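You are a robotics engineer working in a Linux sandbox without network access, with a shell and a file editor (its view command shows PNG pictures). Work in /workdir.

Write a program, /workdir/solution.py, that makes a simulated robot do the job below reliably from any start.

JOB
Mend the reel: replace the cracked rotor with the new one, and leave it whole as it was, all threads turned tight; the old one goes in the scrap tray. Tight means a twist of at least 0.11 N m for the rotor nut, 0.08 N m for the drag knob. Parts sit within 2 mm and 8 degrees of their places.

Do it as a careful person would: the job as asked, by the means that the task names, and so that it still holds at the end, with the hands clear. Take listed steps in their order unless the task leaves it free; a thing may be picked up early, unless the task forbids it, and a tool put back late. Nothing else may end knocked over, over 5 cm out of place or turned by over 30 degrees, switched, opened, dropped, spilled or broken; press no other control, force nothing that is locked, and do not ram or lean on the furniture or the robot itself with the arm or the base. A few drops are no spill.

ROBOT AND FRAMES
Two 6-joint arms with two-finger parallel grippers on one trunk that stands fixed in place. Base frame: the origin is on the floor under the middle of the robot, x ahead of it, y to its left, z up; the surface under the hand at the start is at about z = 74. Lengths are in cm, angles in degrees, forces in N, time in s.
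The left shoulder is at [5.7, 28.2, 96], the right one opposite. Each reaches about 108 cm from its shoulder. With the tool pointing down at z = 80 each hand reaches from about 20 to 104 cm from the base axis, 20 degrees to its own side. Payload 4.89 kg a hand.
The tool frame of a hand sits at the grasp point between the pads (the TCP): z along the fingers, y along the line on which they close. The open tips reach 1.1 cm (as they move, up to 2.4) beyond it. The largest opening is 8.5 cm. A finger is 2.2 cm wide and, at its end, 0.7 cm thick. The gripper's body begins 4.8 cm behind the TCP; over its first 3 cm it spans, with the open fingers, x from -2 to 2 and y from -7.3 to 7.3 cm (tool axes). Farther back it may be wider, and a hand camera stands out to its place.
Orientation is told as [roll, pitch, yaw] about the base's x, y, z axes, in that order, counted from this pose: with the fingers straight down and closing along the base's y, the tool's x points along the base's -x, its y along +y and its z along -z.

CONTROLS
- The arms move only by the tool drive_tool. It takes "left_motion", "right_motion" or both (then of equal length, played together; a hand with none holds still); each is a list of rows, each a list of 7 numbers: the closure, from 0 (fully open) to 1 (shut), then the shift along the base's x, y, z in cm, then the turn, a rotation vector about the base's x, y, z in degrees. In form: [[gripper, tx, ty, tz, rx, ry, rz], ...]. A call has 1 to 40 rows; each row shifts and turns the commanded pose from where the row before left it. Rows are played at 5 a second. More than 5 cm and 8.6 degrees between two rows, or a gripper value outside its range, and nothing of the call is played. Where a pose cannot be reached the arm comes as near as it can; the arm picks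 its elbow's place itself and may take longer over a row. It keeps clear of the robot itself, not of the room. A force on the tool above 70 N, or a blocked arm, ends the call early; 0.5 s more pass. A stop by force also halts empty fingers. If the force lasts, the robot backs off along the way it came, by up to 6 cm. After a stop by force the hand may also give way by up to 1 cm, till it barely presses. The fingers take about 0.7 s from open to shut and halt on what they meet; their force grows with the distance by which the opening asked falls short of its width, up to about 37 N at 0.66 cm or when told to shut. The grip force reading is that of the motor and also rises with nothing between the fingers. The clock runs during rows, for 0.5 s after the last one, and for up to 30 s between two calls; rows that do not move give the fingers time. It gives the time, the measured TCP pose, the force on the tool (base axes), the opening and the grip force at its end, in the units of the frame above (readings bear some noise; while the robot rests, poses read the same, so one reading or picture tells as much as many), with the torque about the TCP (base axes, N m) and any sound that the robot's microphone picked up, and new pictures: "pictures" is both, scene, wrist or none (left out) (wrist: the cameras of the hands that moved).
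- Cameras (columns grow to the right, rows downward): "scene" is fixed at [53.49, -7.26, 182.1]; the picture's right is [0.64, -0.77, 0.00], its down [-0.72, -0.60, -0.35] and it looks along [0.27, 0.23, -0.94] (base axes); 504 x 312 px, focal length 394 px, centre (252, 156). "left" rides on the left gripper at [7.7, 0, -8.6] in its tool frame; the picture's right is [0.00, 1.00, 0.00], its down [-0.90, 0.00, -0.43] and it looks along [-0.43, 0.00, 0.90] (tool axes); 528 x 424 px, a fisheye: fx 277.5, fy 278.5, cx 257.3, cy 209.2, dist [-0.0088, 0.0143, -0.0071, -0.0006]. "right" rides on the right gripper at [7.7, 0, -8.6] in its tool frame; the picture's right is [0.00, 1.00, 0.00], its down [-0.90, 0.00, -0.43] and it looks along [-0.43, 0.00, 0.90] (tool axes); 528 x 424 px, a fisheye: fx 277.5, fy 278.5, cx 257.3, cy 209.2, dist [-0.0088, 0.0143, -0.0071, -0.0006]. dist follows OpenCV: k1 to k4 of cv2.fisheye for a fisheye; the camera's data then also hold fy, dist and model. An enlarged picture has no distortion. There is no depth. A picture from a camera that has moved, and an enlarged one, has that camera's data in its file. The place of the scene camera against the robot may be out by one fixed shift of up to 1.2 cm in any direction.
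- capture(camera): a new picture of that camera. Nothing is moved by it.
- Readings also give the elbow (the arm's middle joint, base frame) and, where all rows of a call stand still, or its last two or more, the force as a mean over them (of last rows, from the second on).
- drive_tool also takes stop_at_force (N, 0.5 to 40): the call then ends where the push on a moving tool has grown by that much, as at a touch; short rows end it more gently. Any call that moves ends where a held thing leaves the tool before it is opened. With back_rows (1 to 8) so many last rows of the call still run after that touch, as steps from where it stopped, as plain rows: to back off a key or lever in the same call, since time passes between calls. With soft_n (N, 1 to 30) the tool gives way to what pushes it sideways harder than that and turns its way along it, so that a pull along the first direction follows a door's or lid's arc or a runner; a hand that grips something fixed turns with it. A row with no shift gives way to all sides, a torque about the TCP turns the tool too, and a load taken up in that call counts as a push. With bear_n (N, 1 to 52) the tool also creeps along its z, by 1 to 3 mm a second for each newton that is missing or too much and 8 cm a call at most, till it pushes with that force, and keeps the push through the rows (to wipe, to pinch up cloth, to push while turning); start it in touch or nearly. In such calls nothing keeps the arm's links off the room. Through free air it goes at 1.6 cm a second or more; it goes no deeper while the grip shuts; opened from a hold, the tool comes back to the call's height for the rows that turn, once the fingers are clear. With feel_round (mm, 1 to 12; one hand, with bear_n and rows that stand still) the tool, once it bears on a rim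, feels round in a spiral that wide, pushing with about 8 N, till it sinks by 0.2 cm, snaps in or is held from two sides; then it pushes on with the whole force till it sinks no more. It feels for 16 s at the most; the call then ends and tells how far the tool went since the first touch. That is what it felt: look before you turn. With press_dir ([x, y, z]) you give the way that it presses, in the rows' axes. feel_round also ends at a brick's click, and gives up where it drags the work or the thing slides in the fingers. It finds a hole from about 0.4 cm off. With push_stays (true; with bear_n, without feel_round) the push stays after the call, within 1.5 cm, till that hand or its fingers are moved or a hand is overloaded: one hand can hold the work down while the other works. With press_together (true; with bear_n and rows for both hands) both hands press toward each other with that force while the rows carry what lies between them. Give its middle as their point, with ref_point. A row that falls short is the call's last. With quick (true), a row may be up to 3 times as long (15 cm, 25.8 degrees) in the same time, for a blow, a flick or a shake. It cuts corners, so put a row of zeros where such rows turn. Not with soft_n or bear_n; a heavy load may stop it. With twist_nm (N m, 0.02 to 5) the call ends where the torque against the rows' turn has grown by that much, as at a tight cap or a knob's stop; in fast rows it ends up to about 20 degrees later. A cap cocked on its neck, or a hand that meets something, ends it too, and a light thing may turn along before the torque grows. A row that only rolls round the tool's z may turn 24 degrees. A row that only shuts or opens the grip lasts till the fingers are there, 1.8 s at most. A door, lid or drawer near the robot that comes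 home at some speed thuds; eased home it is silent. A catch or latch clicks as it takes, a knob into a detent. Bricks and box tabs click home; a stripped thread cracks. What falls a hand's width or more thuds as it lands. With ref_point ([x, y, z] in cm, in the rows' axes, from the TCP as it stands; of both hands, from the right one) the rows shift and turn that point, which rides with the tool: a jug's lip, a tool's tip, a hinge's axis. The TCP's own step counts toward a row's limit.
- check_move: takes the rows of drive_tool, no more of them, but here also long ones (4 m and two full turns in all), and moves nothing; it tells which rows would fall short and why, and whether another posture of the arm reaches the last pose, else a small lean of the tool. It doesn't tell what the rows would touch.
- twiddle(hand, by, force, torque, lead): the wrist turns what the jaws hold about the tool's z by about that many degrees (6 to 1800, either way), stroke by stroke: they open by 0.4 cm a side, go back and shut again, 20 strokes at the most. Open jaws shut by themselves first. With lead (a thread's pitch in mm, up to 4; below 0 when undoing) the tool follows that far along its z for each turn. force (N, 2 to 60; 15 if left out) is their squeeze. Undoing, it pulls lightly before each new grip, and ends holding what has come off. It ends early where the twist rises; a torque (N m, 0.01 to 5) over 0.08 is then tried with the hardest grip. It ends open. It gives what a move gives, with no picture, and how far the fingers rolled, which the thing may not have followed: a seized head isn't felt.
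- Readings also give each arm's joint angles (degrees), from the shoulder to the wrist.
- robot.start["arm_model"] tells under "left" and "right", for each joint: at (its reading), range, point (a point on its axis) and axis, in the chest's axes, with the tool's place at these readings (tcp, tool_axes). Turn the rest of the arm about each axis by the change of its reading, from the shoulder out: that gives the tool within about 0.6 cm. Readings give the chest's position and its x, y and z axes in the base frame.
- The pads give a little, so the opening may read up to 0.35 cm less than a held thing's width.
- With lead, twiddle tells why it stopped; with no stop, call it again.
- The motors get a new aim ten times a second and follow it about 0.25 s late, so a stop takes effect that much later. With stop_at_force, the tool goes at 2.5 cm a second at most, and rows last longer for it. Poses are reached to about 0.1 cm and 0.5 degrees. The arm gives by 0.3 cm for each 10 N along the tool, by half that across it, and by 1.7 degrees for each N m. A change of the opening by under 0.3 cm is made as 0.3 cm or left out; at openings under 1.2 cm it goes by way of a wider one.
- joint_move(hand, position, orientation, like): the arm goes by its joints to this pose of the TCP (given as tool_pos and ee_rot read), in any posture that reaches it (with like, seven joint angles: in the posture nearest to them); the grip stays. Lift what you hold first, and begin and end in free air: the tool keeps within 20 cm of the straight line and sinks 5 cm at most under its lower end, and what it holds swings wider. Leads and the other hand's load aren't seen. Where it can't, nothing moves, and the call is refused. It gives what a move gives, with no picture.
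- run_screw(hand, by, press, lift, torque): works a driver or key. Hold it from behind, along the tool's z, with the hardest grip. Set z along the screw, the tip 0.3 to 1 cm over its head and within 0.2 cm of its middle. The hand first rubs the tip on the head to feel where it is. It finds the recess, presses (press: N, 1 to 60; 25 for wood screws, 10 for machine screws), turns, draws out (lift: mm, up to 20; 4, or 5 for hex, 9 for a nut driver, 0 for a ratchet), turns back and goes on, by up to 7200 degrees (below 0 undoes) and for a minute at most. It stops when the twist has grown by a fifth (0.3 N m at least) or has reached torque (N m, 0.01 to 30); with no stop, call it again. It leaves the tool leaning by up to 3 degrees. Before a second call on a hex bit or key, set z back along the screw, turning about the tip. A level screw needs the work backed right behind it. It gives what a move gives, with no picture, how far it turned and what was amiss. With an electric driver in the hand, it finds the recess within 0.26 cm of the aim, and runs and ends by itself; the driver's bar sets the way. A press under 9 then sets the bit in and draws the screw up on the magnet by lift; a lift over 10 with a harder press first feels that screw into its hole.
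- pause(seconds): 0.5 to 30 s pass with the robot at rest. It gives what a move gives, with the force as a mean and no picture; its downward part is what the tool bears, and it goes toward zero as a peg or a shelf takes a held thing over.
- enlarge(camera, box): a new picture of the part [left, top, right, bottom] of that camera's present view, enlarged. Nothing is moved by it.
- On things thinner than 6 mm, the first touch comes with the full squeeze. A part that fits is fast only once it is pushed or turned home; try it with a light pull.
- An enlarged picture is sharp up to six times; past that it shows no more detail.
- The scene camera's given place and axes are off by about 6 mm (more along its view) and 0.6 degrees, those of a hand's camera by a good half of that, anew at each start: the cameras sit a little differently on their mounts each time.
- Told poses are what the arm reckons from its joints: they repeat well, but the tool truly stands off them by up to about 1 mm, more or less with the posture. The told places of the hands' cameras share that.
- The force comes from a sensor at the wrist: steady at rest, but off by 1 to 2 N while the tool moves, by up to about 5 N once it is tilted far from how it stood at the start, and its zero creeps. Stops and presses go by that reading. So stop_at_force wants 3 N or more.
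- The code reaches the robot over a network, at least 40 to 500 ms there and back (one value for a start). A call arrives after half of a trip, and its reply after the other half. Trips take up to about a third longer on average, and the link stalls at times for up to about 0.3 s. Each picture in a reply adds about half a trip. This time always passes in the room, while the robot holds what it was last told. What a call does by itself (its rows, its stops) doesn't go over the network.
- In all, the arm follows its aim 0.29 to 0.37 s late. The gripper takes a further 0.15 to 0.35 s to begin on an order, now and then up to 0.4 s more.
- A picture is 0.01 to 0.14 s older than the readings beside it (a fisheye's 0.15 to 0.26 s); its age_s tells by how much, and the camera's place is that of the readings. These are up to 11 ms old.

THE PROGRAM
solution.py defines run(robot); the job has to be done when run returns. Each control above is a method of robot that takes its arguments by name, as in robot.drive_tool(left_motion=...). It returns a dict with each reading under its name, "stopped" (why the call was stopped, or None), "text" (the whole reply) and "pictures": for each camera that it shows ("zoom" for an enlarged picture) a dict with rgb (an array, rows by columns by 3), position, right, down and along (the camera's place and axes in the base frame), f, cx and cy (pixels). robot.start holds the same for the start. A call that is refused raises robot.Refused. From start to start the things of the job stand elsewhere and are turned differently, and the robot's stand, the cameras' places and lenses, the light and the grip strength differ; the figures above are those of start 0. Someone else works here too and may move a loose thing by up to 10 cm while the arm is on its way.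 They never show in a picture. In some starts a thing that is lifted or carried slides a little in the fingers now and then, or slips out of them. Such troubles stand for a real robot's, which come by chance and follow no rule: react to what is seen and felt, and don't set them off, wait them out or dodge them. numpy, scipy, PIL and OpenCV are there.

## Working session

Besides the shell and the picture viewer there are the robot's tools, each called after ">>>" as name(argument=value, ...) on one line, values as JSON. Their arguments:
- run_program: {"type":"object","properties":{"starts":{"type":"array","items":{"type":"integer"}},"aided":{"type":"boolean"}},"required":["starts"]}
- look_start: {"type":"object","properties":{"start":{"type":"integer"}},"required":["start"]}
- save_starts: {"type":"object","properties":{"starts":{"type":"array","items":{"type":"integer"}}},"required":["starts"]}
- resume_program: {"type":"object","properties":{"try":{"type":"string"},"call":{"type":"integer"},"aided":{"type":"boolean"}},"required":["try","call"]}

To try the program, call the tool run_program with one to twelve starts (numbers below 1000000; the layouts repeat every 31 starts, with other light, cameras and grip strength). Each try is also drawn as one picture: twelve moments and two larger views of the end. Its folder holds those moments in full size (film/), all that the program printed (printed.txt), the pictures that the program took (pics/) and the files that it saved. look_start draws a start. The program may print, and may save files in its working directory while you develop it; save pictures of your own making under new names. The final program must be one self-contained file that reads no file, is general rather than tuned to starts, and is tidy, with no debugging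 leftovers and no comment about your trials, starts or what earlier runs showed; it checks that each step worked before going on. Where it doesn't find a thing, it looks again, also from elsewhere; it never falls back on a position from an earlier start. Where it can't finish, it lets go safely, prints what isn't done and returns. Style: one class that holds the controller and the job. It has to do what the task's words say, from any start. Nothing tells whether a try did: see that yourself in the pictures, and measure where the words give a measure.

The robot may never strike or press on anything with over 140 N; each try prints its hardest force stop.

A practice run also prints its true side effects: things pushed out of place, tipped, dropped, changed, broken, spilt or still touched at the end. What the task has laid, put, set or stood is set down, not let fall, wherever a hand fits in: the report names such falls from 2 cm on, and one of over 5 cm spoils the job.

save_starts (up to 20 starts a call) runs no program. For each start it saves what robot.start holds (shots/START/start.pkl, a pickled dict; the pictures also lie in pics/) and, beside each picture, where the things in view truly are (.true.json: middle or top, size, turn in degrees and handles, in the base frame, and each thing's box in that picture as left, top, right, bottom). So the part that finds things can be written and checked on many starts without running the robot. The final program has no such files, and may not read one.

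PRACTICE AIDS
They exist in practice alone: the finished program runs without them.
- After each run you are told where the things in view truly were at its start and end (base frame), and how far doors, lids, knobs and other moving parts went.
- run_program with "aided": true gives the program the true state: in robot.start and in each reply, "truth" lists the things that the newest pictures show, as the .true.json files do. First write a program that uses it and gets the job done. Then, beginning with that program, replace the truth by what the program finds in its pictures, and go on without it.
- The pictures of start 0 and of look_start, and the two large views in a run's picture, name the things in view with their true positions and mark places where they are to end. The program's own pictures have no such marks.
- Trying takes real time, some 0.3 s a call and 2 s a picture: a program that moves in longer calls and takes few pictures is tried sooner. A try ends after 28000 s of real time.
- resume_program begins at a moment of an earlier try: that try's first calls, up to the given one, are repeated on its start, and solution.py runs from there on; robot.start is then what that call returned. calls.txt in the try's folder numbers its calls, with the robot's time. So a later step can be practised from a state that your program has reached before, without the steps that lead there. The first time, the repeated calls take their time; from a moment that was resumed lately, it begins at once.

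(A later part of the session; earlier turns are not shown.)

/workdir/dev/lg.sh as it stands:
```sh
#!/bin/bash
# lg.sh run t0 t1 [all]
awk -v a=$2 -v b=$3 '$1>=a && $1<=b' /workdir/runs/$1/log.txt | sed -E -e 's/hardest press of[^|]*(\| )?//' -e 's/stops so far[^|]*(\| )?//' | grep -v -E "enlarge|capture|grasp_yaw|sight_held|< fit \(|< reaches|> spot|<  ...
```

```bash
cd /workdir; for s in 249 257; do t=$(grep "> transfer (rotor nut,g" runs/026_start$s/log.txt | tail -1 | awk '{print $1}'); N=32 W=200 dev/lg.sh 026_start$s $t 800 all | grep -v "> \(take\|approach\)" | cut -c1-180 | tail -n +5; echo; done
```

```text
 405.9 < mount -> True 
 405.9 < transfer -> None 
 405.9 > transfer (rotor nut,g) 
 408.3 #192 l n7 p[64.82,24.18,93.76] e[-0.13,-0.06,0.01] r[-0.2,0.0,-0.2] F[-0.2,-0.3,0.0] w8.48 g0.1 
 410.4 #195 l n2 p[64.94,24.15,93.74] e[-0.05,-0.06,-0.01] r[-0.2,0.1,-0.2] F[0.1,-0.2,-0.1] w3.43 g0.1 
 412.1 #196 l n5 p[64.9,24.17,81.59] e[-0.09,-0.04,0.0] r[-0.2,0.1,-0.2] F[0.1,-0.2,-0.3] w3.43 g0.0 
 412.1 < approach -> True 
 413.1 #198 l n1 p[64.91,24.15,81.39] e[-0.1,-0.05,0.0] r[-0.2,0.1,-0.2] F[0.0,0.0,-0.1] w3.43 g0.0 
 414.1 #199 l n2 p[65.02,24.25,81.08] e[0.01,0.05,-0.01] r[-0.2,0.1,-0.2] F[0.1,-0.3,0.2] w3.43 g0.1 
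 416.6 #200 l n9 sf4.0 p[65.03,24.23,76.56] e[0.02,0.03,-0.03] r[-0.2,0.1,-0.2] F[0.1,-0.2,0.4] w3.43 g0.0 
 418.1 #201 l n2 p[65.03,24.23,76.57] e[0.02,0.03,-0.02] r[-0.2,0.1,-0.2] F[0.1,-0.2,0.8] w2.45 g34.4 
 419.5 #203 l n3 sf10 p[65.0,24.23,77.57] e[-0.01,0.03,0.0] r[-0.2,0.1,-0.2] F[0.0,-0.2,-1.0] w2.45 g34.2 
 419.5 < take -> True {offset=[-0.03,-0.01,2.53],width=2.40,hang=3.32,force=0.20,turn=124.60}
 419.5 > mount (rotor nut) 
 420.6 #204 l n2 p[65.06,24.21,84.36] e[0.05,0.01,-0.0] r[-0.2,0.1,-0.2] F[0.0,-0.2,-0.6] w2.45 g34.3 
 420.6 INJECT rotor nut row 1/16
 424.5 #205 l n16 p[81.93,15.06,98.0] e[-0.05,0.03,-0.04] r[0.0,0.1,124.8] F[-0.2,-0.4,-0.6] w3.64 g0.1 
 425.8 #206 l n3 p[81.96,15.07,98.05] e[-0.02,0.04,0.01] r[0.0,0.1,155.3] F[0.1,0.1,0.0] w0.0 g28.0 
 425.8 > has_slid (rotor nut) 
 425.8 < has_slid -> True 
 425.8 < mount -> False 
 425.8 > recover (rotor nut) 
 427.4 #208 l n1 p[81.94,15.05,98.05] e[-0.04,0.02,0.01] r[0.0,0.1,155.2] F[0.2,-0.1,-0.1] w3.4 g0.2 
 428.2 #209 l n1 p[81.94,15.05,98.05] e[-0.04,0.02,0.01] r[0.0,0.1,155.2] F[0.5,0.1,0.1] w3.4 g0.2 
 428.2 > find_on_shaft (rotor nut) 
 433.3 #210 l n22 p[81.96,15.03,98.09] e[-0.02,0.0,0.05] r[-0.2,0.0,-0.2] F[-0.2,-0.2,-0.3] w8.52 g0.0 

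 558.7 < mount -> True 
 558.7 < transfer -> None 
 558.7 > transfer (rotor nut,g) 
 562.2 #241 l n7 p[65.29,18.95,94.0] e[-0.0,-0.03,0.03] r[-0.3,0.0,0.1] F[0.4,-1.0,0.3] w8.48 g0.1 
 565.4 #244 l n2 p[65.32,19.04,94.0] e[0.06,-0.1,0.03] r[-0.2,0.1,0.1] F[0.5,-0.9,-0.1] w3.4 g0.0 
 567.4 #245 l n5 p[65.23,19.07,81.56] e[-0.03,-0.07,0.02] r[-0.2,0.1,0.1] F[0.5,-0.5,0.4] w3.4 g0.1 
 567.4 < approach -> True 
 569.0 #247 l n1 p[65.32,19.02,81.34] e[0.03,-0.07,0.0] r[-0.2,0.1,0.1] F[0.6,-0.5,0.2] w3.4 g0.2 
 570.4 #248 l n2 p[65.36,19.14,81.08] e[0.07,0.05,0.04] r[-0.3,0.0,0.1] F[0.7,-0.5,0.5] w3.4 g0.0 
 573.4 #249 l n10 sf4.0 p[65.26,19.15,76.56] e[-0.03,0.06,0.02] r[-0.2,0.1,0.1] F[0.1,-0.4,0.4] w3.4 g0.0 
 575.3 #250 l n2 p[65.26,19.15,76.58] e[-0.03,0.06,0.04] r[-0.3,0.0,0.1] F[0.1,-0.6,0.7] w2.48 g42.7 
 577.4 #252 l n3 sf10 p[65.33,19.13,77.48] e[0.04,0.04,-0.1] r[-0.2,0.1,0.1] F[0.2,-0.7,-0.3] w2.48 g43.0 
 577.4 < take -> True {offset=[-0.04,0.03,2.59],width=2.40,hang=3.32,force=0.50,turn=124.90}
 577.4 > mount (rotor nut) 
 578.8 #253 l n2 p[65.24,19.15,84.26] e[-0.05,0.06,-0.05] r[-0.2,0.1,0.1] F[0.7,-0.9,0.0] w2.48 g42.9 
 578.8 INJECT rotor nut row 5/16
 582.9 #254 l n16 p[82.0,9.98,97.96] e[-0.04,0.02,-0.03] r[0.0,0.1,125.2] F[-0.3,-0.6,0.0] w3.56 g0.0 heard: thud
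 584.5 #255 l n3 p[82.0,10.0,97.99] e[-0.04,0.04,0.0] r[0.0,0.1,151.2] F[-0.1,-0.6,0.1] w0.0 g34.7 
 584.5 > has_slid (rotor nut) 
 584.5 < has_slid -> True 
 584.5 < mount -> False 
 584.5 > recover (rotor nut) 
 586.8 #257 l n1 p[82.0,10.0,97.99] e[-0.04,0.04,0.0] r[0.0,0.1,151.7] F[0.0,-0.6,0.0] w3.4 g0.0 
 587.9 #258 l n1 p[82.0,10.0,97.99] e[-0.04,0.04,0.0] r[0.0,0.1,151.7] F[0.1,-0.8,0.1] w3.4 g0.1 
 587.9 > find_on_shaft (rotor nut) 
 593.2 #259 l n22 p[81.99,9.98,97.96] e[-0.05,0.02,-0.03] r[-0.3,0.1,0.0] F[0.2,0.0,0.3] w8.52 g0.0 
```

```bash
cd /workdir; ls; ls dev; wc -l dev/reel.py; cat dev/mk.sh; cat dev/lg.sh
```

```text
__pycache__
dev
pics
runs
shots
solution.py
start0
__pycache__
bak
col0.py
common.py
e1.py
e2.py
e3.py
e4.py
e5.py
e6.py
e7.py
e8.py
ev.sh
ex.pkl
ex.sh
fit0.py
fit1.py
fr.py
lay.py
lg.sh
lost.pkl
m.png
m2.png
mk.sh
mk2.py
mk3.py
mkdata.py
mont.py
poses.pkl
poses2.pkl
pv.py
reel.py
samples.pkl
scenes0.png
scenes1.png
st.py
sv.py
t1.py
t10.py
t11.py
t12.py
t13.py
t14.py
t15.py
t16.py
t17.py
t18.py
t19.py
t2.py
t20.py
t21.py
t22.py
t23.py
t24.py
t3.py
t4.py
t5.py
t6.py
t7.py
t8.py
t9.py
t9b.py
tf.py
tp.py
tr.py
vis.py
wrap.py
x1.py
x2.py
x3.py
x4.py
x5.py
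x6.py
x7.py
x8.py
x9.py
1351 dev/reel.py
#!/bin/bash
# mk.sh clean | mk.sh dev [extra.py]
cd /workdir
if [ "$1" = clean ]; then cp dev/reel.py solution.py; else cat dev/reel.py dev/wrap.py $2 > solution.py; fi
python3 -m py_compile solution.py && echo built
#!/bin/bash
# lg.sh run t0 t1 [all]
awk -v a=$2 -v b=$3 '$1>=a && $1<=b' /workdir/runs/$1/log.txt | sed -E -e 's/hardest press of[^|]*(\| )?//' -e 's/stops so far[^|]*(\| )?//' | grep -v -E "enlarge|capture|grasp_yaw|sight_held|< fit \(|< reaches|> spot|< spot" | { if [ -z "$4" ]; then grep -E -v "^ *[0-9.]+ +#[0-9]+ ([lr] n.* g[0-9.]+ ?$|check)"; else cat; fi; } | sed -E -e 's/: the force on the tool changed.*/ FORCE/' -e 's/: the held thing left.*/ LEFT/' -e 's/: the torque grew.*/ TWIST/' -e 's/TRUE/T/g' -e "s/\{'stop_at_force': ([0-9.]+)\}/sf\1/" -e 's/ cpu[0-9.]+//' -e 's/, /,/g' -e 's/ +/ /g' -e 's/stopped in row/stop/' -e 's/\((left|right) hand\)//' -e 's/\(pic,/(/' -e 's/ Mz[-0-9.]+//' | cut -c1-${W:-170} | head -${N:-60}
```

```bash
cd /workdir; sed -n 1,420p dev/reel.py
```

```text
"""Replaces the cracked rotor of a fishing reel that stands upright in a jig.

The drag knob, spool, spacer, click wheel and rotor nut come off and are laid
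aside, the cracked rotor goes in the scrap tray, and the reel is built up again
on the new rotor. Things are found by their edges in the hand cameras' pictures.
A part that slips from the fingers is looked for and, if need be, stood up again.
Lengths are in cm, angles in degrees, forces in N and torques in N m.
"""
from itertools import chain, product, takewhile
from types import SimpleNamespace

import cv2
import numpy as np
from scipy.optimize import least_squares
from scipy.spatial.transform import Rotation

# The parts.
#   colours: those that it shows, first that of its top
#   seat: height of the foot over the table when on the reel
#   radius: of all that belongs to the part
#   width, grip, opening: where it is gripped from above, the TCP's height over the foot, the fingers' gap round it
#   mouth: height of the bore's lower end
#   torque: to which its thread is turned
#   rims: radius, height and half the arc that a camera above sees of each round edge
#   profile, wires: radius and height along the outline of its round body, and its other edges
#   belts: lowest and highest level and width of each band by which it can be gripped; a rotor's widest is its arms
#   rests: tilt and spin in which it can lie
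#   steady: the tilt from which it still falls back on its foot
#   bore: a ring's inner radius, where the chamfer is twice as wide below as on top
ROTOR_ARMS = [((-0.75, y, 0.4), (-0.75, y, 5.4), (-0.4, y, 6.2), (0.4, y, 6.2), (0.75, y, 5.4), (0.75, y, 0.4),
               (-0.75, y, 0.4)) for y in (-3.9, -3.2, 3.2, 3.9)]
ROTOR_BAIL = [(0.33 + 4.6 * np.cos(a), 4.2 * np.sin(a), 5.3 + 0.2 * np.cos(a)) for a in np.linspace(-1.5, 1.5, 25)]
ROTOR_HINGES = [((-0.5, y, 5.7), (-0.5, y, 4.9), (0.5, y, 4.9), (1.5, 1.07 * y, 5.3)) for y in (-4.2, 4.2)]
KNOB_BAR = [((-1.45, y, 1.4), (-1.45, y, 2.35), (1.45, y, 2.35), (1.45, y, 1.4)) for y in (-0.33, 0.33)]
ROTOR = dict(
    seat=9.2, height=6.25, radius=5.3, width=4.2, grip=5.6, opening=5.4, mouth=0.0, torque=0.0,
    rims=((2.1, 3.85, 180), (1.96, 4.0, 180), (0.58, 4.0, 180)),
    profile=((0.58, 0), (2.6, 0), (2.6, 0.85), (2.1, 1.32), (2.08, 3.98), (0.58, 4)),
    wires=(*ROTOR_ARMS, *ROTOR_HINGES, ROTOR_BAIL),
    belts=((0.05, 0.85, 5.2), (1.5, 3.85, 4.2), (1.2, 3.0, 7.8)), steady=40, bore=None,
    rests=((0, 0), (68, 31), (68, -31), (97, 166), (97, -166), (87, 90), (87, -90), (175, 180)))
RING = dict(mouth=0.0, wires=(), rests=((0, 0), (90, 0)), steady=58)
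PARTS = {
    "drag knob": dict(
        colours=("black", "grey"), seat=18.5, height=2.4, radius=1.9,
        width=3.8, grip=2.4, opening=5.0, mouth=0.0, torque=0.2,
        rims=((1.78, 1.4, 180), (1.9, 1.2, 70), (1.9, 0.03, 70)),
        profile=((0.45, 0), (1.88, 0), (1.88, 1.25), (1.75, 1.4), (0.4, 1.4)), wires=KNOB_BAR,
        belts=((0.05, 1.2, 3.8),), steady=64, bore=None,
        rests=((0, 0), (90, 0), (90, 45), (90, 90), (90, 135), (107, 0), (143, 90), (180, 0))),
    "spool": dict(
        colours=("gold", "green", "grey", "black"), seat=12.1, height=6.25, radius=2.8,
        width=5.45, grip=6.1, opening=7.0, mouth=4.4, torque=0.0,
        rims=((2.75, 6.17, 180), (2.68, 6.25, 180), (0.34, 6.25, 180), (2.75, 6.0, 70)),
        profile=((2.4, 0), (2.65, 0), (2.65, 1.7), (2.33, 2.3), (2.33, 6), (2.75, 6), (2.75, 6.22), (0.34, 6.25)),
        wires=(), belts=((0.1, 1.7, 5.3), (2.5, 5.8, 4.7), (6.0, 6.25, 5.5)), steady=36, bore=None,
        rests=((0, 0), (90, 0), (180, 0))),
    "spool spacer": dict(
        RING, colours=("red",), seat=15.45, height=1.02, radius=0.8, width=1.6, grip=2.62, opening=3.0, torque=0.0,
        rims=((0.8, 0.96, 180), (0.74, 1.02, 180), (0.41, 1.02, 180), (0.35, 0.96, 180), (0.8, 0.05, 70)),
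        profile=((0.42, 0), (0.79, 0), (0.79, 1.02), (0.42, 1.02)), belts=((0.05, 0.97, 1.6),), bore=0.35),
    "click wheel": dict(
        RING, colours=("steel",), seat=14.5, height=0.95, radius=1.2, width=2.3, grip=2.52, opening=3.5, torque=0.0,
        rims=((1.13, 0.95, 180), (0.41, 0.95, 180), (0.35, 0.89, 180)),
        profile=((0.42, 0), (1.15, 0), (1.15, 0.95), (0.42, 0.95)), belts=((0.02, 0.93, 2.3),), bore=0.35),
    "rotor nut": dict(
        RING, colours=("gold",), seat=13.2, height=1.0, radius=1.25, width=2.4, grip=2.55, opening=3.4, torque=0.25,
        rims=((1.2, 1.0, 180), (0.6, 1.0, 180), (0.54, 0.94, 180)),
        profile=((0.6, 0), (1.22, 0), (1.22, 1), (0.6, 1)), belts=((0.03, 0.97, 2.45),), bore=0.54),
    "cracked rotor": dict(ROTOR, colours=("grey",)),
    "new rotor": dict(ROTOR, colours=("black",)),
}
# The spool with the knob on it, by which the whole reel is found.
REEL_TOP = dict(name="reel", radius=2.8, height=8.8, colours=("gold",),
                rims=((2.75, 6.17, 180), (2.68, 6.25, 180), (2.75, 6.0, 70), (1.78, 7.8, 180), (1.9, 6.43, 70)))
# The jig as upright cylinders: place toward the bail and to its left, radius, lowest and highest level.
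SHAFT_AND_POSTS = ((0, 0, 0.5, 0, 19.4), (0, 0, 3.2, 3, 9.2), (-5, 0, 1.5, 0, 8.2), (-8.9, 0, 1.4, 0, 12.6))
CRANK = ((0, -3.9, 1.1, 4.5, 6.7), (1.2, -4.5, 0.8, 3.9, 5.7), (2.4, -4.7, 0.8, 3.1, 4.9), (3.6, -4.9, 0.8, 2.3, 4.1),
         (4.8, -5.2, 0.6, 1.7, 3.2), (4.8, -6.5, 1.0, 1.3, 3.4), (4.8, -8.0, 1.35, 1.1, 3.6))
PLATE = ((-1, 0, 5, 0, 0.6), (-3.6, 0, 5, 0, 0.6), (-6.2, 0, 5, 0, 0.6),
         *((x, y, 1.3, 0, 0.6) for x in (2.8, -10) for y in (-3.8, -2, 2, 3.8)),
         *((x, y, 0.85, 0, 1.1) for x in (2.7, -9.9) for y in (-3.7, 3.7)))
JIG = SHAFT_AND_POSTS + CRANK + PLATE
# The hand's body and camera as balls, with the fingers down and no yaw: place from the TCP, radius.
HAND = ((0, 2, 6.8, 2), (0, -2, 6.8, 2), (0, 0, 9.5, 4), (0, 0, 14, 4.3), (0, 0, 19, 4.5), (0, 0, 24.2, 6),
        (-4.5, 0, 10, 2.5), (-7.7, 0, 8.6, 2.4))
# The camera's view of what lies between the fingers, in the same way.
SIGHT = ((-2, 0, 0.5, 0.5), (-3, 0, 3.5, 0.8), (-4.5, 0, 3.5, 0.5))

TABLE = 74.0            # rough height of the table; measured by touch before the work
SHAFT_TIP = 19.4        # over the table
THREAD_LENGTH = 0.6
LEAD = 0.1 / 360        # of both threads, for each degree
TRAY_SIDE, TRAY_FLOOR, TRAY_HEIGHT = 14.0, 0.4, 3.0
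FULL_OPENING = 8.5
FINGERTIP = 2.35        # how far the shut fingers reach beyond the TCP
PAD_WIDTH, PAD_LENGTH = 2.2, 3.7
PITCHES = np.arange(-45.0, 55.0, 3.0)       # at which the camera and the wrist stay off the table
WRIST_LIMIT = 165.0
MOUNT_ERROR = 1.2       # how far a hand's camera may sit off its told place
BACK_OF_TABLE = 94.0    # where the leaflet stands
FAIR_MATCH, GOOD_MATCH, SURE_MATCH = 0.17, 0.31, 0.5
TRIES, TIME_LIMIT = 10, 3000

SIDES = {"left": 1, "right": -1}
PARKING = (48, 46, 36)                                          # x, y to the hand's side, height
LOOKOUTS = ((68, 25, 36, -15), (64, 2, 34, -15), (58, 38, 30, -10), (52, 10, 30, 0))    # the same and pitch
CELL = 0.25
GRID = np.stack(np.meshgrid(np.arange(38, 100, CELL), np.arange(-58, 58, CELL), indexing="ij"), -1)
UP = np.array([0.0, 0.0, 1.0])


class ReelRepair:
    """Drives the robot, one hand at a time, through the whole repair."""

    def __init__(self, robot):
        self.robot = robot
        self.state = robot.start
        self.parts = [SimpleNamespace(name=name, place=None, heading=0.0, home=0.0, up=UP, on_reel=False,
                                      skin=self.skin(shape["profile"], shape["wires"]), **shape)
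                      for name, shape in PARTS.items()]
        *self.stack, self.old_rotor, self.new_rotor = self.parts
        self.table = TABLE
        self.axis = self.tray = self.worker = self.held = self.hold = self.wood = None
        self.bare = np.zeros(GRID.shape[:2], bool)
        self.rows = []
        self.aim, self.opening, self.camera, self.camera_error = {}, {}, {}, {}
        for self.hand in SIDES:
            self.aim[self.hand] = self.pose()
            self.opening[self.hand] = FULL_OPENING
            self.camera[self.hand] = self.carried(robot.start["pictures"][self.hand], *self.tool_frame(inverse=True))
            self.map_table(robot.start["pictures"][self.hand])

    # ---- Geometry ----

    @staticmethod
    def rotation(angles):
        return Rotation.from_euler("xyz", angles, degrees=True)

    @staticmethod
    def wrapped(angle):
        return (angle + 180) % 360 - 180

    @staticmethod
    def distance(points, point):
        """Distance as seen from above."""
        return np.linalg.norm(np.asarray(points)[..., :2] - np.asarray(point)[..., :2], axis=-1)

    @staticmethod
    def carried(picture, shift, turn):
        """The picture with its camera turned and shifted."""
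        axes = {key: turn @ picture[key] for key in ("right", "down", "along")}
        return dict(picture, position=shift + turn @ picture["position"], **axes)

    @staticmethod
    def project(picture, points):
        """Columns and rows at which the points show."""
        rays = points - picture["position"]
        x, y, z = rays @ picture["right"], rays @ picture["down"], rays @ picture["along"]
        if picture.get("model") == "fisheye":
            radius = np.hypot(x, y) + 1e-9
            angle = np.arctan2(radius, z)
            scale = angle * np.polyval([*picture["dist"][::-1], 1], angle ** 2) / radius
        else:
            scale = 1 / z
        return np.stack([picture["cx"] + picture["f"] * scale * x,
                         picture["cy"] + picture.get("fy", picture["f"]) * scale * y], -1)

    @staticmethod
    def skin(profile, wires):
        """Points on a part with the direction of the edge, the normals of its two faces and whether it is smooth."""
        profile = np.array(profile, float)
        slopes = np.diff(profile, axis=0)
        normals = slopes[:, ::-1] * (1, -1) / np.linalg.norm(slopes, axis=1, keepdims=True)
        section = [((r, 0, h), (0, 1, 0), (a[0], 0, a[1]), (b[0], 0, b[1]))
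                   for (r, h), a, b in zip(profile, [normals[0], *normals], [*normals, normals[-1]])]
        corners = len(section)
        for start, slope, (out, up) in zip(profile, slopes, normals):
            if slope[1] > 0.8:
                section += [((r, 0, h), (-up, 0, out), (out, 0, up), (out, 0, up))
                            for r, h in np.linspace(start, start + slope, int(2 * slope[1]) + 3)[1:-1]]
        turns = Rotation.from_rotvec(np.outer(np.arange(0, 360, 15), UP), degrees=True).as_matrix()
        samples = list(np.einsum("tij,skj->stki", turns, section).reshape(-1, 4, 3))
        smooth = [index >= corners * len(turns) for index in range(len(samples))]
        for wire in map(np.array, wires):
            for start, slope in zip(wire, np.diff(wire, axis=0)):
                length = np.linalg.norm(slope)
                for point in np.linspace(start, start + slope, max(int(2 * length), 1) + 2)[1:-1]:
                    samples.append((point, slope / length, UP, -UP))
                    smooth.append(False)
        points, tangents, *normals = np.moveaxis(np.array(samples), 1, 0)
        return SimpleNamespace(points=points, tangents=tangents, normals=np.array(normals), smooth=np.array(smooth))

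    @staticmethod
    def fingertip(opening):
        """How far the fingers reach beyond the TCP at this opening."""
        return np.sqrt(5.7 ** 2 - (opening / 2 - 0.63) ** 2) - 3.3

    def hand_balls(self, *openings):
        """The hand as balls, like HAND, with its fingers at all of these openings."""
        balls = list(HAND)
        for opening, side in ((opening, side) for opening in openings for side in (-1, 1)):
            inner, tip = opening / 2, -self.fingertip(opening)
            balls += [(x, side * (inner + 0.35), tip + z, 0.35)
                      for x in (-0.75, 0, 0.75) for z in (0.35, 1.3, 2.3, 3.3)]
            balls += [(x, side * (inner + y), tip, 0) for x in (-PAD_WIDTH / 2, PAD_WIDTH / 2) for y in (0, 0.7)]
            balls += [(x, side * (inner + 1.35), tip + 4.9, 1.2) for x in (-0.6, 0.6)]
            balls += [(0, side * max(inner + 1.05, 4.3), 6.8, 2)]
        return np.array(balls, float)

    def backed(self, pose, distance):
        """The pose drawn back along the fingers."""
        return np.r_[pose[:3] + self.rotation(pose[3:]).apply(distance * UP), pose[3:]]

    # ---- Readings ----

    def read(self, name):
        return np.array(self.state[f"{self.hand}_{name}"], float)

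    def wrist(self):
        """Angle of the last joint, counted anticlockwise from above."""
        return SIDES[self.hand] * self.read("joint angles")[6]

    def pose(self):
        """Position, roll, pitch and yaw of the tool; the yaw runs on with the wrist."""
        roll, pitch, yaw = self.read("ee_rot")
        return np.array([*self.read("tool_pos"), roll, pitch, self.wrist() + self.wrapped(yaw - self.wrist())])

    def tool_frame(self, inverse=False):
        pose = self.pose()
        axes = self.rotation(pose[3:]).as_matrix() @ np.diag([-1.0, 1.0, -1.0])
        return (-axes.T @ pose[:3], axes.T) if inverse else (pose[:3], axes)

    def grips(self, width):
        return abs(self.read("width") - width) < 0.4

    def holds(self):
        return self.held is not None and self.grips(self.hold.width)

    def shoulder(self, hand):
        return np.add(self.robot.start["chest position"], self.robot.start["arm_model"][hand]["point"][0])

    def spare_reach(self, hand, xy, z):
        """How much farther the hand could reach at this height with its fingers down."""
        shoulder = self.shoulder(hand)
        return 88.4 - 0.225 * (z - shoulder[2]) - self.distance(xy, shoulder)

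    def attempts(self):
        """Counts off the tries that a step gets, for as long as there is time."""
        return takewhile(lambda _: self.state["t"] < TIME_LIMIT, range(TRIES))

    # ---- Motion ----

    def rows_to(self, start, goal, step, turn):
        """The rows of a straight move from one pose to another."""
        change = goal - start
        count = int(max(np.linalg.norm(change[:3]) / step, np.linalg.norm(change[3:]) / turn)) + 1
        attitudes = self.rotation(np.linspace(start[3:], goal[3:], count + 1))
        closure = 1 - self.opening[self.hand] / FULL_OPENING
        return [np.r_[closure, change[:3] / count, rotation_vector].round(5).tolist()
                for rotation_vector in (attitudes[1:] * attitudes[:-1].inv()).as_rotvec(degrees=True)]

    def reaches(self, poses):
        """Whether the arm can go through these poses in turn."""
        poses = [self.aim[self.hand], *poses]
        rows = [row for start, goal in zip(poses, poses[1:]) for row in self.rows_to(start, goal, 100, 60)]
        return "fall short" not in self.robot.check_move(**{f"{self.hand}_motion": rows})["text"]

    def plan(self, xy=None, z=None, yaw=None, lean=(0.0, 0.0), opening=None, step=4.5, turn=8.0):
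        """Queues the rows of a straight move; one with a new xy also sets the tool's roll and pitch."""
        start = self.aim[self.hand]
        goal = start.copy()
        if xy is not None:
            goal[:2], goal[3:5] = xy[:2], lean
        goal[2] = start[2] if z is None else z
        goal[5] = start[5] if yaw is None else yaw
        if opening is not None:
            self.opening[self.hand] = min(opening, FULL_OPENING)
        self.rows += self.rows_to(start, goal, step, turn)
        self.aim[self.hand] = goal

    def plan_roll(self, angle, lead=0.0, turn=23.8):
        aim = self.aim[self.hand]
        self.plan(z=aim[2] + lead * angle, yaw=aim[5] + angle, turn=turn if np.hypot(*aim[3:5]) < 2 else min(turn, 8))

    def play(self, rest=0, **options):
        """Plays the queued rows and then some still ones; False if that ended early or fell short."""
        for _ in range(rest):
            self.plan()
        rows, self.rows = self.rows, []
        for first in range(0, len(rows), 40):
            self.state = self.robot.drive_tool(**{f"{self.hand}_motion": rows[first:first + 40]}, **options)
            if self.state["stopped"]:
                break
        pose, aim = self.pose(), self.aim[self.hand]
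        askew = (self.rotation(pose[3:]) * self.rotation(aim[3:]).inv()).magnitude()
        if self.state["stopped"] or np.linalg.norm(pose[:3] - aim[:3]) > 1.0 or np.degrees(askew) > 6.0:
            self.aim[self.hand] = pose
            return False
        return True

    def move(self, rest=0, **goal):
        self.plan(**goal)
        return self.play(rest)

    def feel(self, z, force=4.0):
        """Goes straight up or down with care; True if the hand met something on the way."""
        self.aim[self.hand][2] = self.pose()[2]
        self.plan(z=z, step=0.5)
        return not self.play(stop_at_force=force)

    def creep(self, pose, force=4.0):
        """Goes straight to the pose with care; False if the hand met something on the way."""
        self.aim[self.hand] = self.pose()
        self.plan(pose, pose[2], pose[5], pose[3:5], step=0.5, turn=2.0)
        return self.play(stop_at_force=force)

    def hover(self, xy, z):
        """Comes to rest with the measured TCP right over xy."""
        if not self.move(xy=xy, z=z + 0.3, step=3.0):
            return False
        self.aim[self.hand][:3] = self.pose()[:3]
        return self.move(xy=xy, z=z, rest=1)

    def cruise_height(self, xy):
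        """The TCP's height for a free passage: over the loose parts, and over the reel when near it.

        A held part counts as hanging from the very tips of the fingers.
        """
        hang = self.hold.hang if self.held else FINGERTIP
        high = self.table + max(SHAFT_TIP + 0.6 + hang, 24.0)
        low = self.table + (7.0 + hang if self.held else 16.0)
        ramp = (14, 19 if self.held else 24)
        return high if self.axis is None else np.interp(self.distance(xy, self.axis), ramp, (high, low))

    def travel(self, xy, yaw=0.0, z=0.0, pitch=0.0, opening=None):
        """Rises and crosses over to xy, ending at z or at the cruise height, whichever is higher."""
        height = self.cruise_height(self.aim[self.hand])
        if self.aim[self.hand][2] < height - 0.2 and not self.move(z=height):
            return False
        start = self.aim[self.hand]
        if abs(yaw - start[5]) > 45 and abs(start[4]) < 1 and self.distance(start, self.axis) > 14:
            self.plan_roll(yaw - start[5])
            start = self.aim[self.hand]
        goal = np.array([xy[0], xy[1], max(z, self.cruise_height(xy)), 0.0, pitch, yaw])
        if np.abs(goal - start).max() < 0.3 and opening in (None, self.opening[self.hand]):
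            return self.play()
        count = int(max(np.linalg.norm(goal[:3] - start[:3]) / 3.5, abs(yaw - start[5]) / 7.5)) + 1
        for pose in np.linspace(start, goal, count + 1)[1:]:
            self.plan(pose[:2], max(pose[2], self.cruise_height(pose)), pose[5], (0.0, pose[4]), opening)
        return self.play(rest=1)

    def park(self):
        x, y, height = PARKING
        self.travel((x, SIDES[self.hand] * y), z=self.table + height)

    def use(self, hand):
        """Changes hands; the idle one gets out of the way."""
        if hand != self.hand:
            self.park()
            self.hand = hand

    # ---- Pictures ----

    @staticmethod
    def sample(image, pixels, outside=0):
        """The image's values at these columns and rows."""
        return cv2.remap(image, pixels.astype(np.float32), None, cv2.INTER_LINEAR, borderValue=outside)

    def corrected(self, picture):
        """The picture with the measured error of the camera's mount taken out."""
        error = self.camera_error.get(self.hand, np.zeros(6))
        axes = self.tool_frame()[1]
        turn = Rotation.from_rotvec(axes @ error[3:], degrees=True).as_matrix()
        return self.carried(picture, picture["position"] + axes @ error[:3] - turn @ picture["position"], turn)

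    def close_up(self, point, radius):
        """An enlarged picture of what lies within the radius of the point."""
        camera = self.corrected(self.carried(self.camera[self.hand], *self.tool_frame()))
        size = np.array(camera["rgb"].shape[1::-1])
        half = np.clip(camera["f"] * radius / np.linalg.norm(point - camera["position"]), 44, 170)
        centre = np.clip(self.project(camera, point), half, size - half)
        box = np.r_[centre - half, centre + half].astype(int).tolist()
        return self.corrected(self.robot.enlarge(camera=self.hand, box=box)["pictures"]["zoom"])

    def scan(self):
        """A wide picture; with an empty hand it also renews the map of the bare table."""
        picture = self.corrected(self.robot.capture(camera=self.hand)["pictures"][self.hand])
        if not self.held:
            self.map_table(picture)
        return picture

    def map_table(self, picture):
        colours = self.colours(picture, self.table)
        wood = cv2.morphologyEx(colours["wood"].astype(np.uint8), cv2.MORPH_CLOSE, np.ones((5, 5), np.uint8))
        self.bare[colours["seen"]] = wood[colours["seen"]]

    def tints(self, rgb):
        """Masks of the colours that things have, judged against the table's wood."""
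        levels = np.log((rgb + 4.0) / (self.wood + 4.0))
        red, blue, light = levels[..., 0] - levels[..., 1], levels[..., 2] - levels[..., 1], levels[..., 1]
        cool = blue - red > 0.11
        brown = ~cool & (red < 0.15) & (blue > -0.2) & (light < 0.7)
        wood, green = brown & (light > -0.9), (red < -0.2) & (blue < 0.15)
        return dict(wood=wood, brown=brown, green=green, red=red > 0.4, gold=(blue < -0.3) & (red < 0.4),
                    black=cool & ~green & (light < -0.5), grey=cool & ~green & (light > -0.6) & (light < 0.25),
                    steel=~wood & ~green & (red < 0.1))

    def colours(self, picture, z):
        """Masks over GRID of the colours that a wide picture shows at this height."""
        self.wood = np.median(picture["rgb"][:200, 100:430].reshape(-1, 3), axis=0)
        pixels = self.project(picture, np.dstack([GRID, np.full(GRID.shape[:2], z)]))
        column, row = pixels[..., 0] - picture["cx"], pixels[..., 1] - picture["cy"]
        seen = (np.hypot(column, row) < 1.02 * picture["f"]) & (np.abs(column) < 250) & (row > -200) & (row < 40)
        masks = self.tints(self.sample(picture["rgb"], pixels))
        return dict({name: mask & seen for name, mask in masks.items()}, seen=seen)

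    # ---- Matching shapes ----

    def match(self, picture, points, tangents, blur, weights=None):
```

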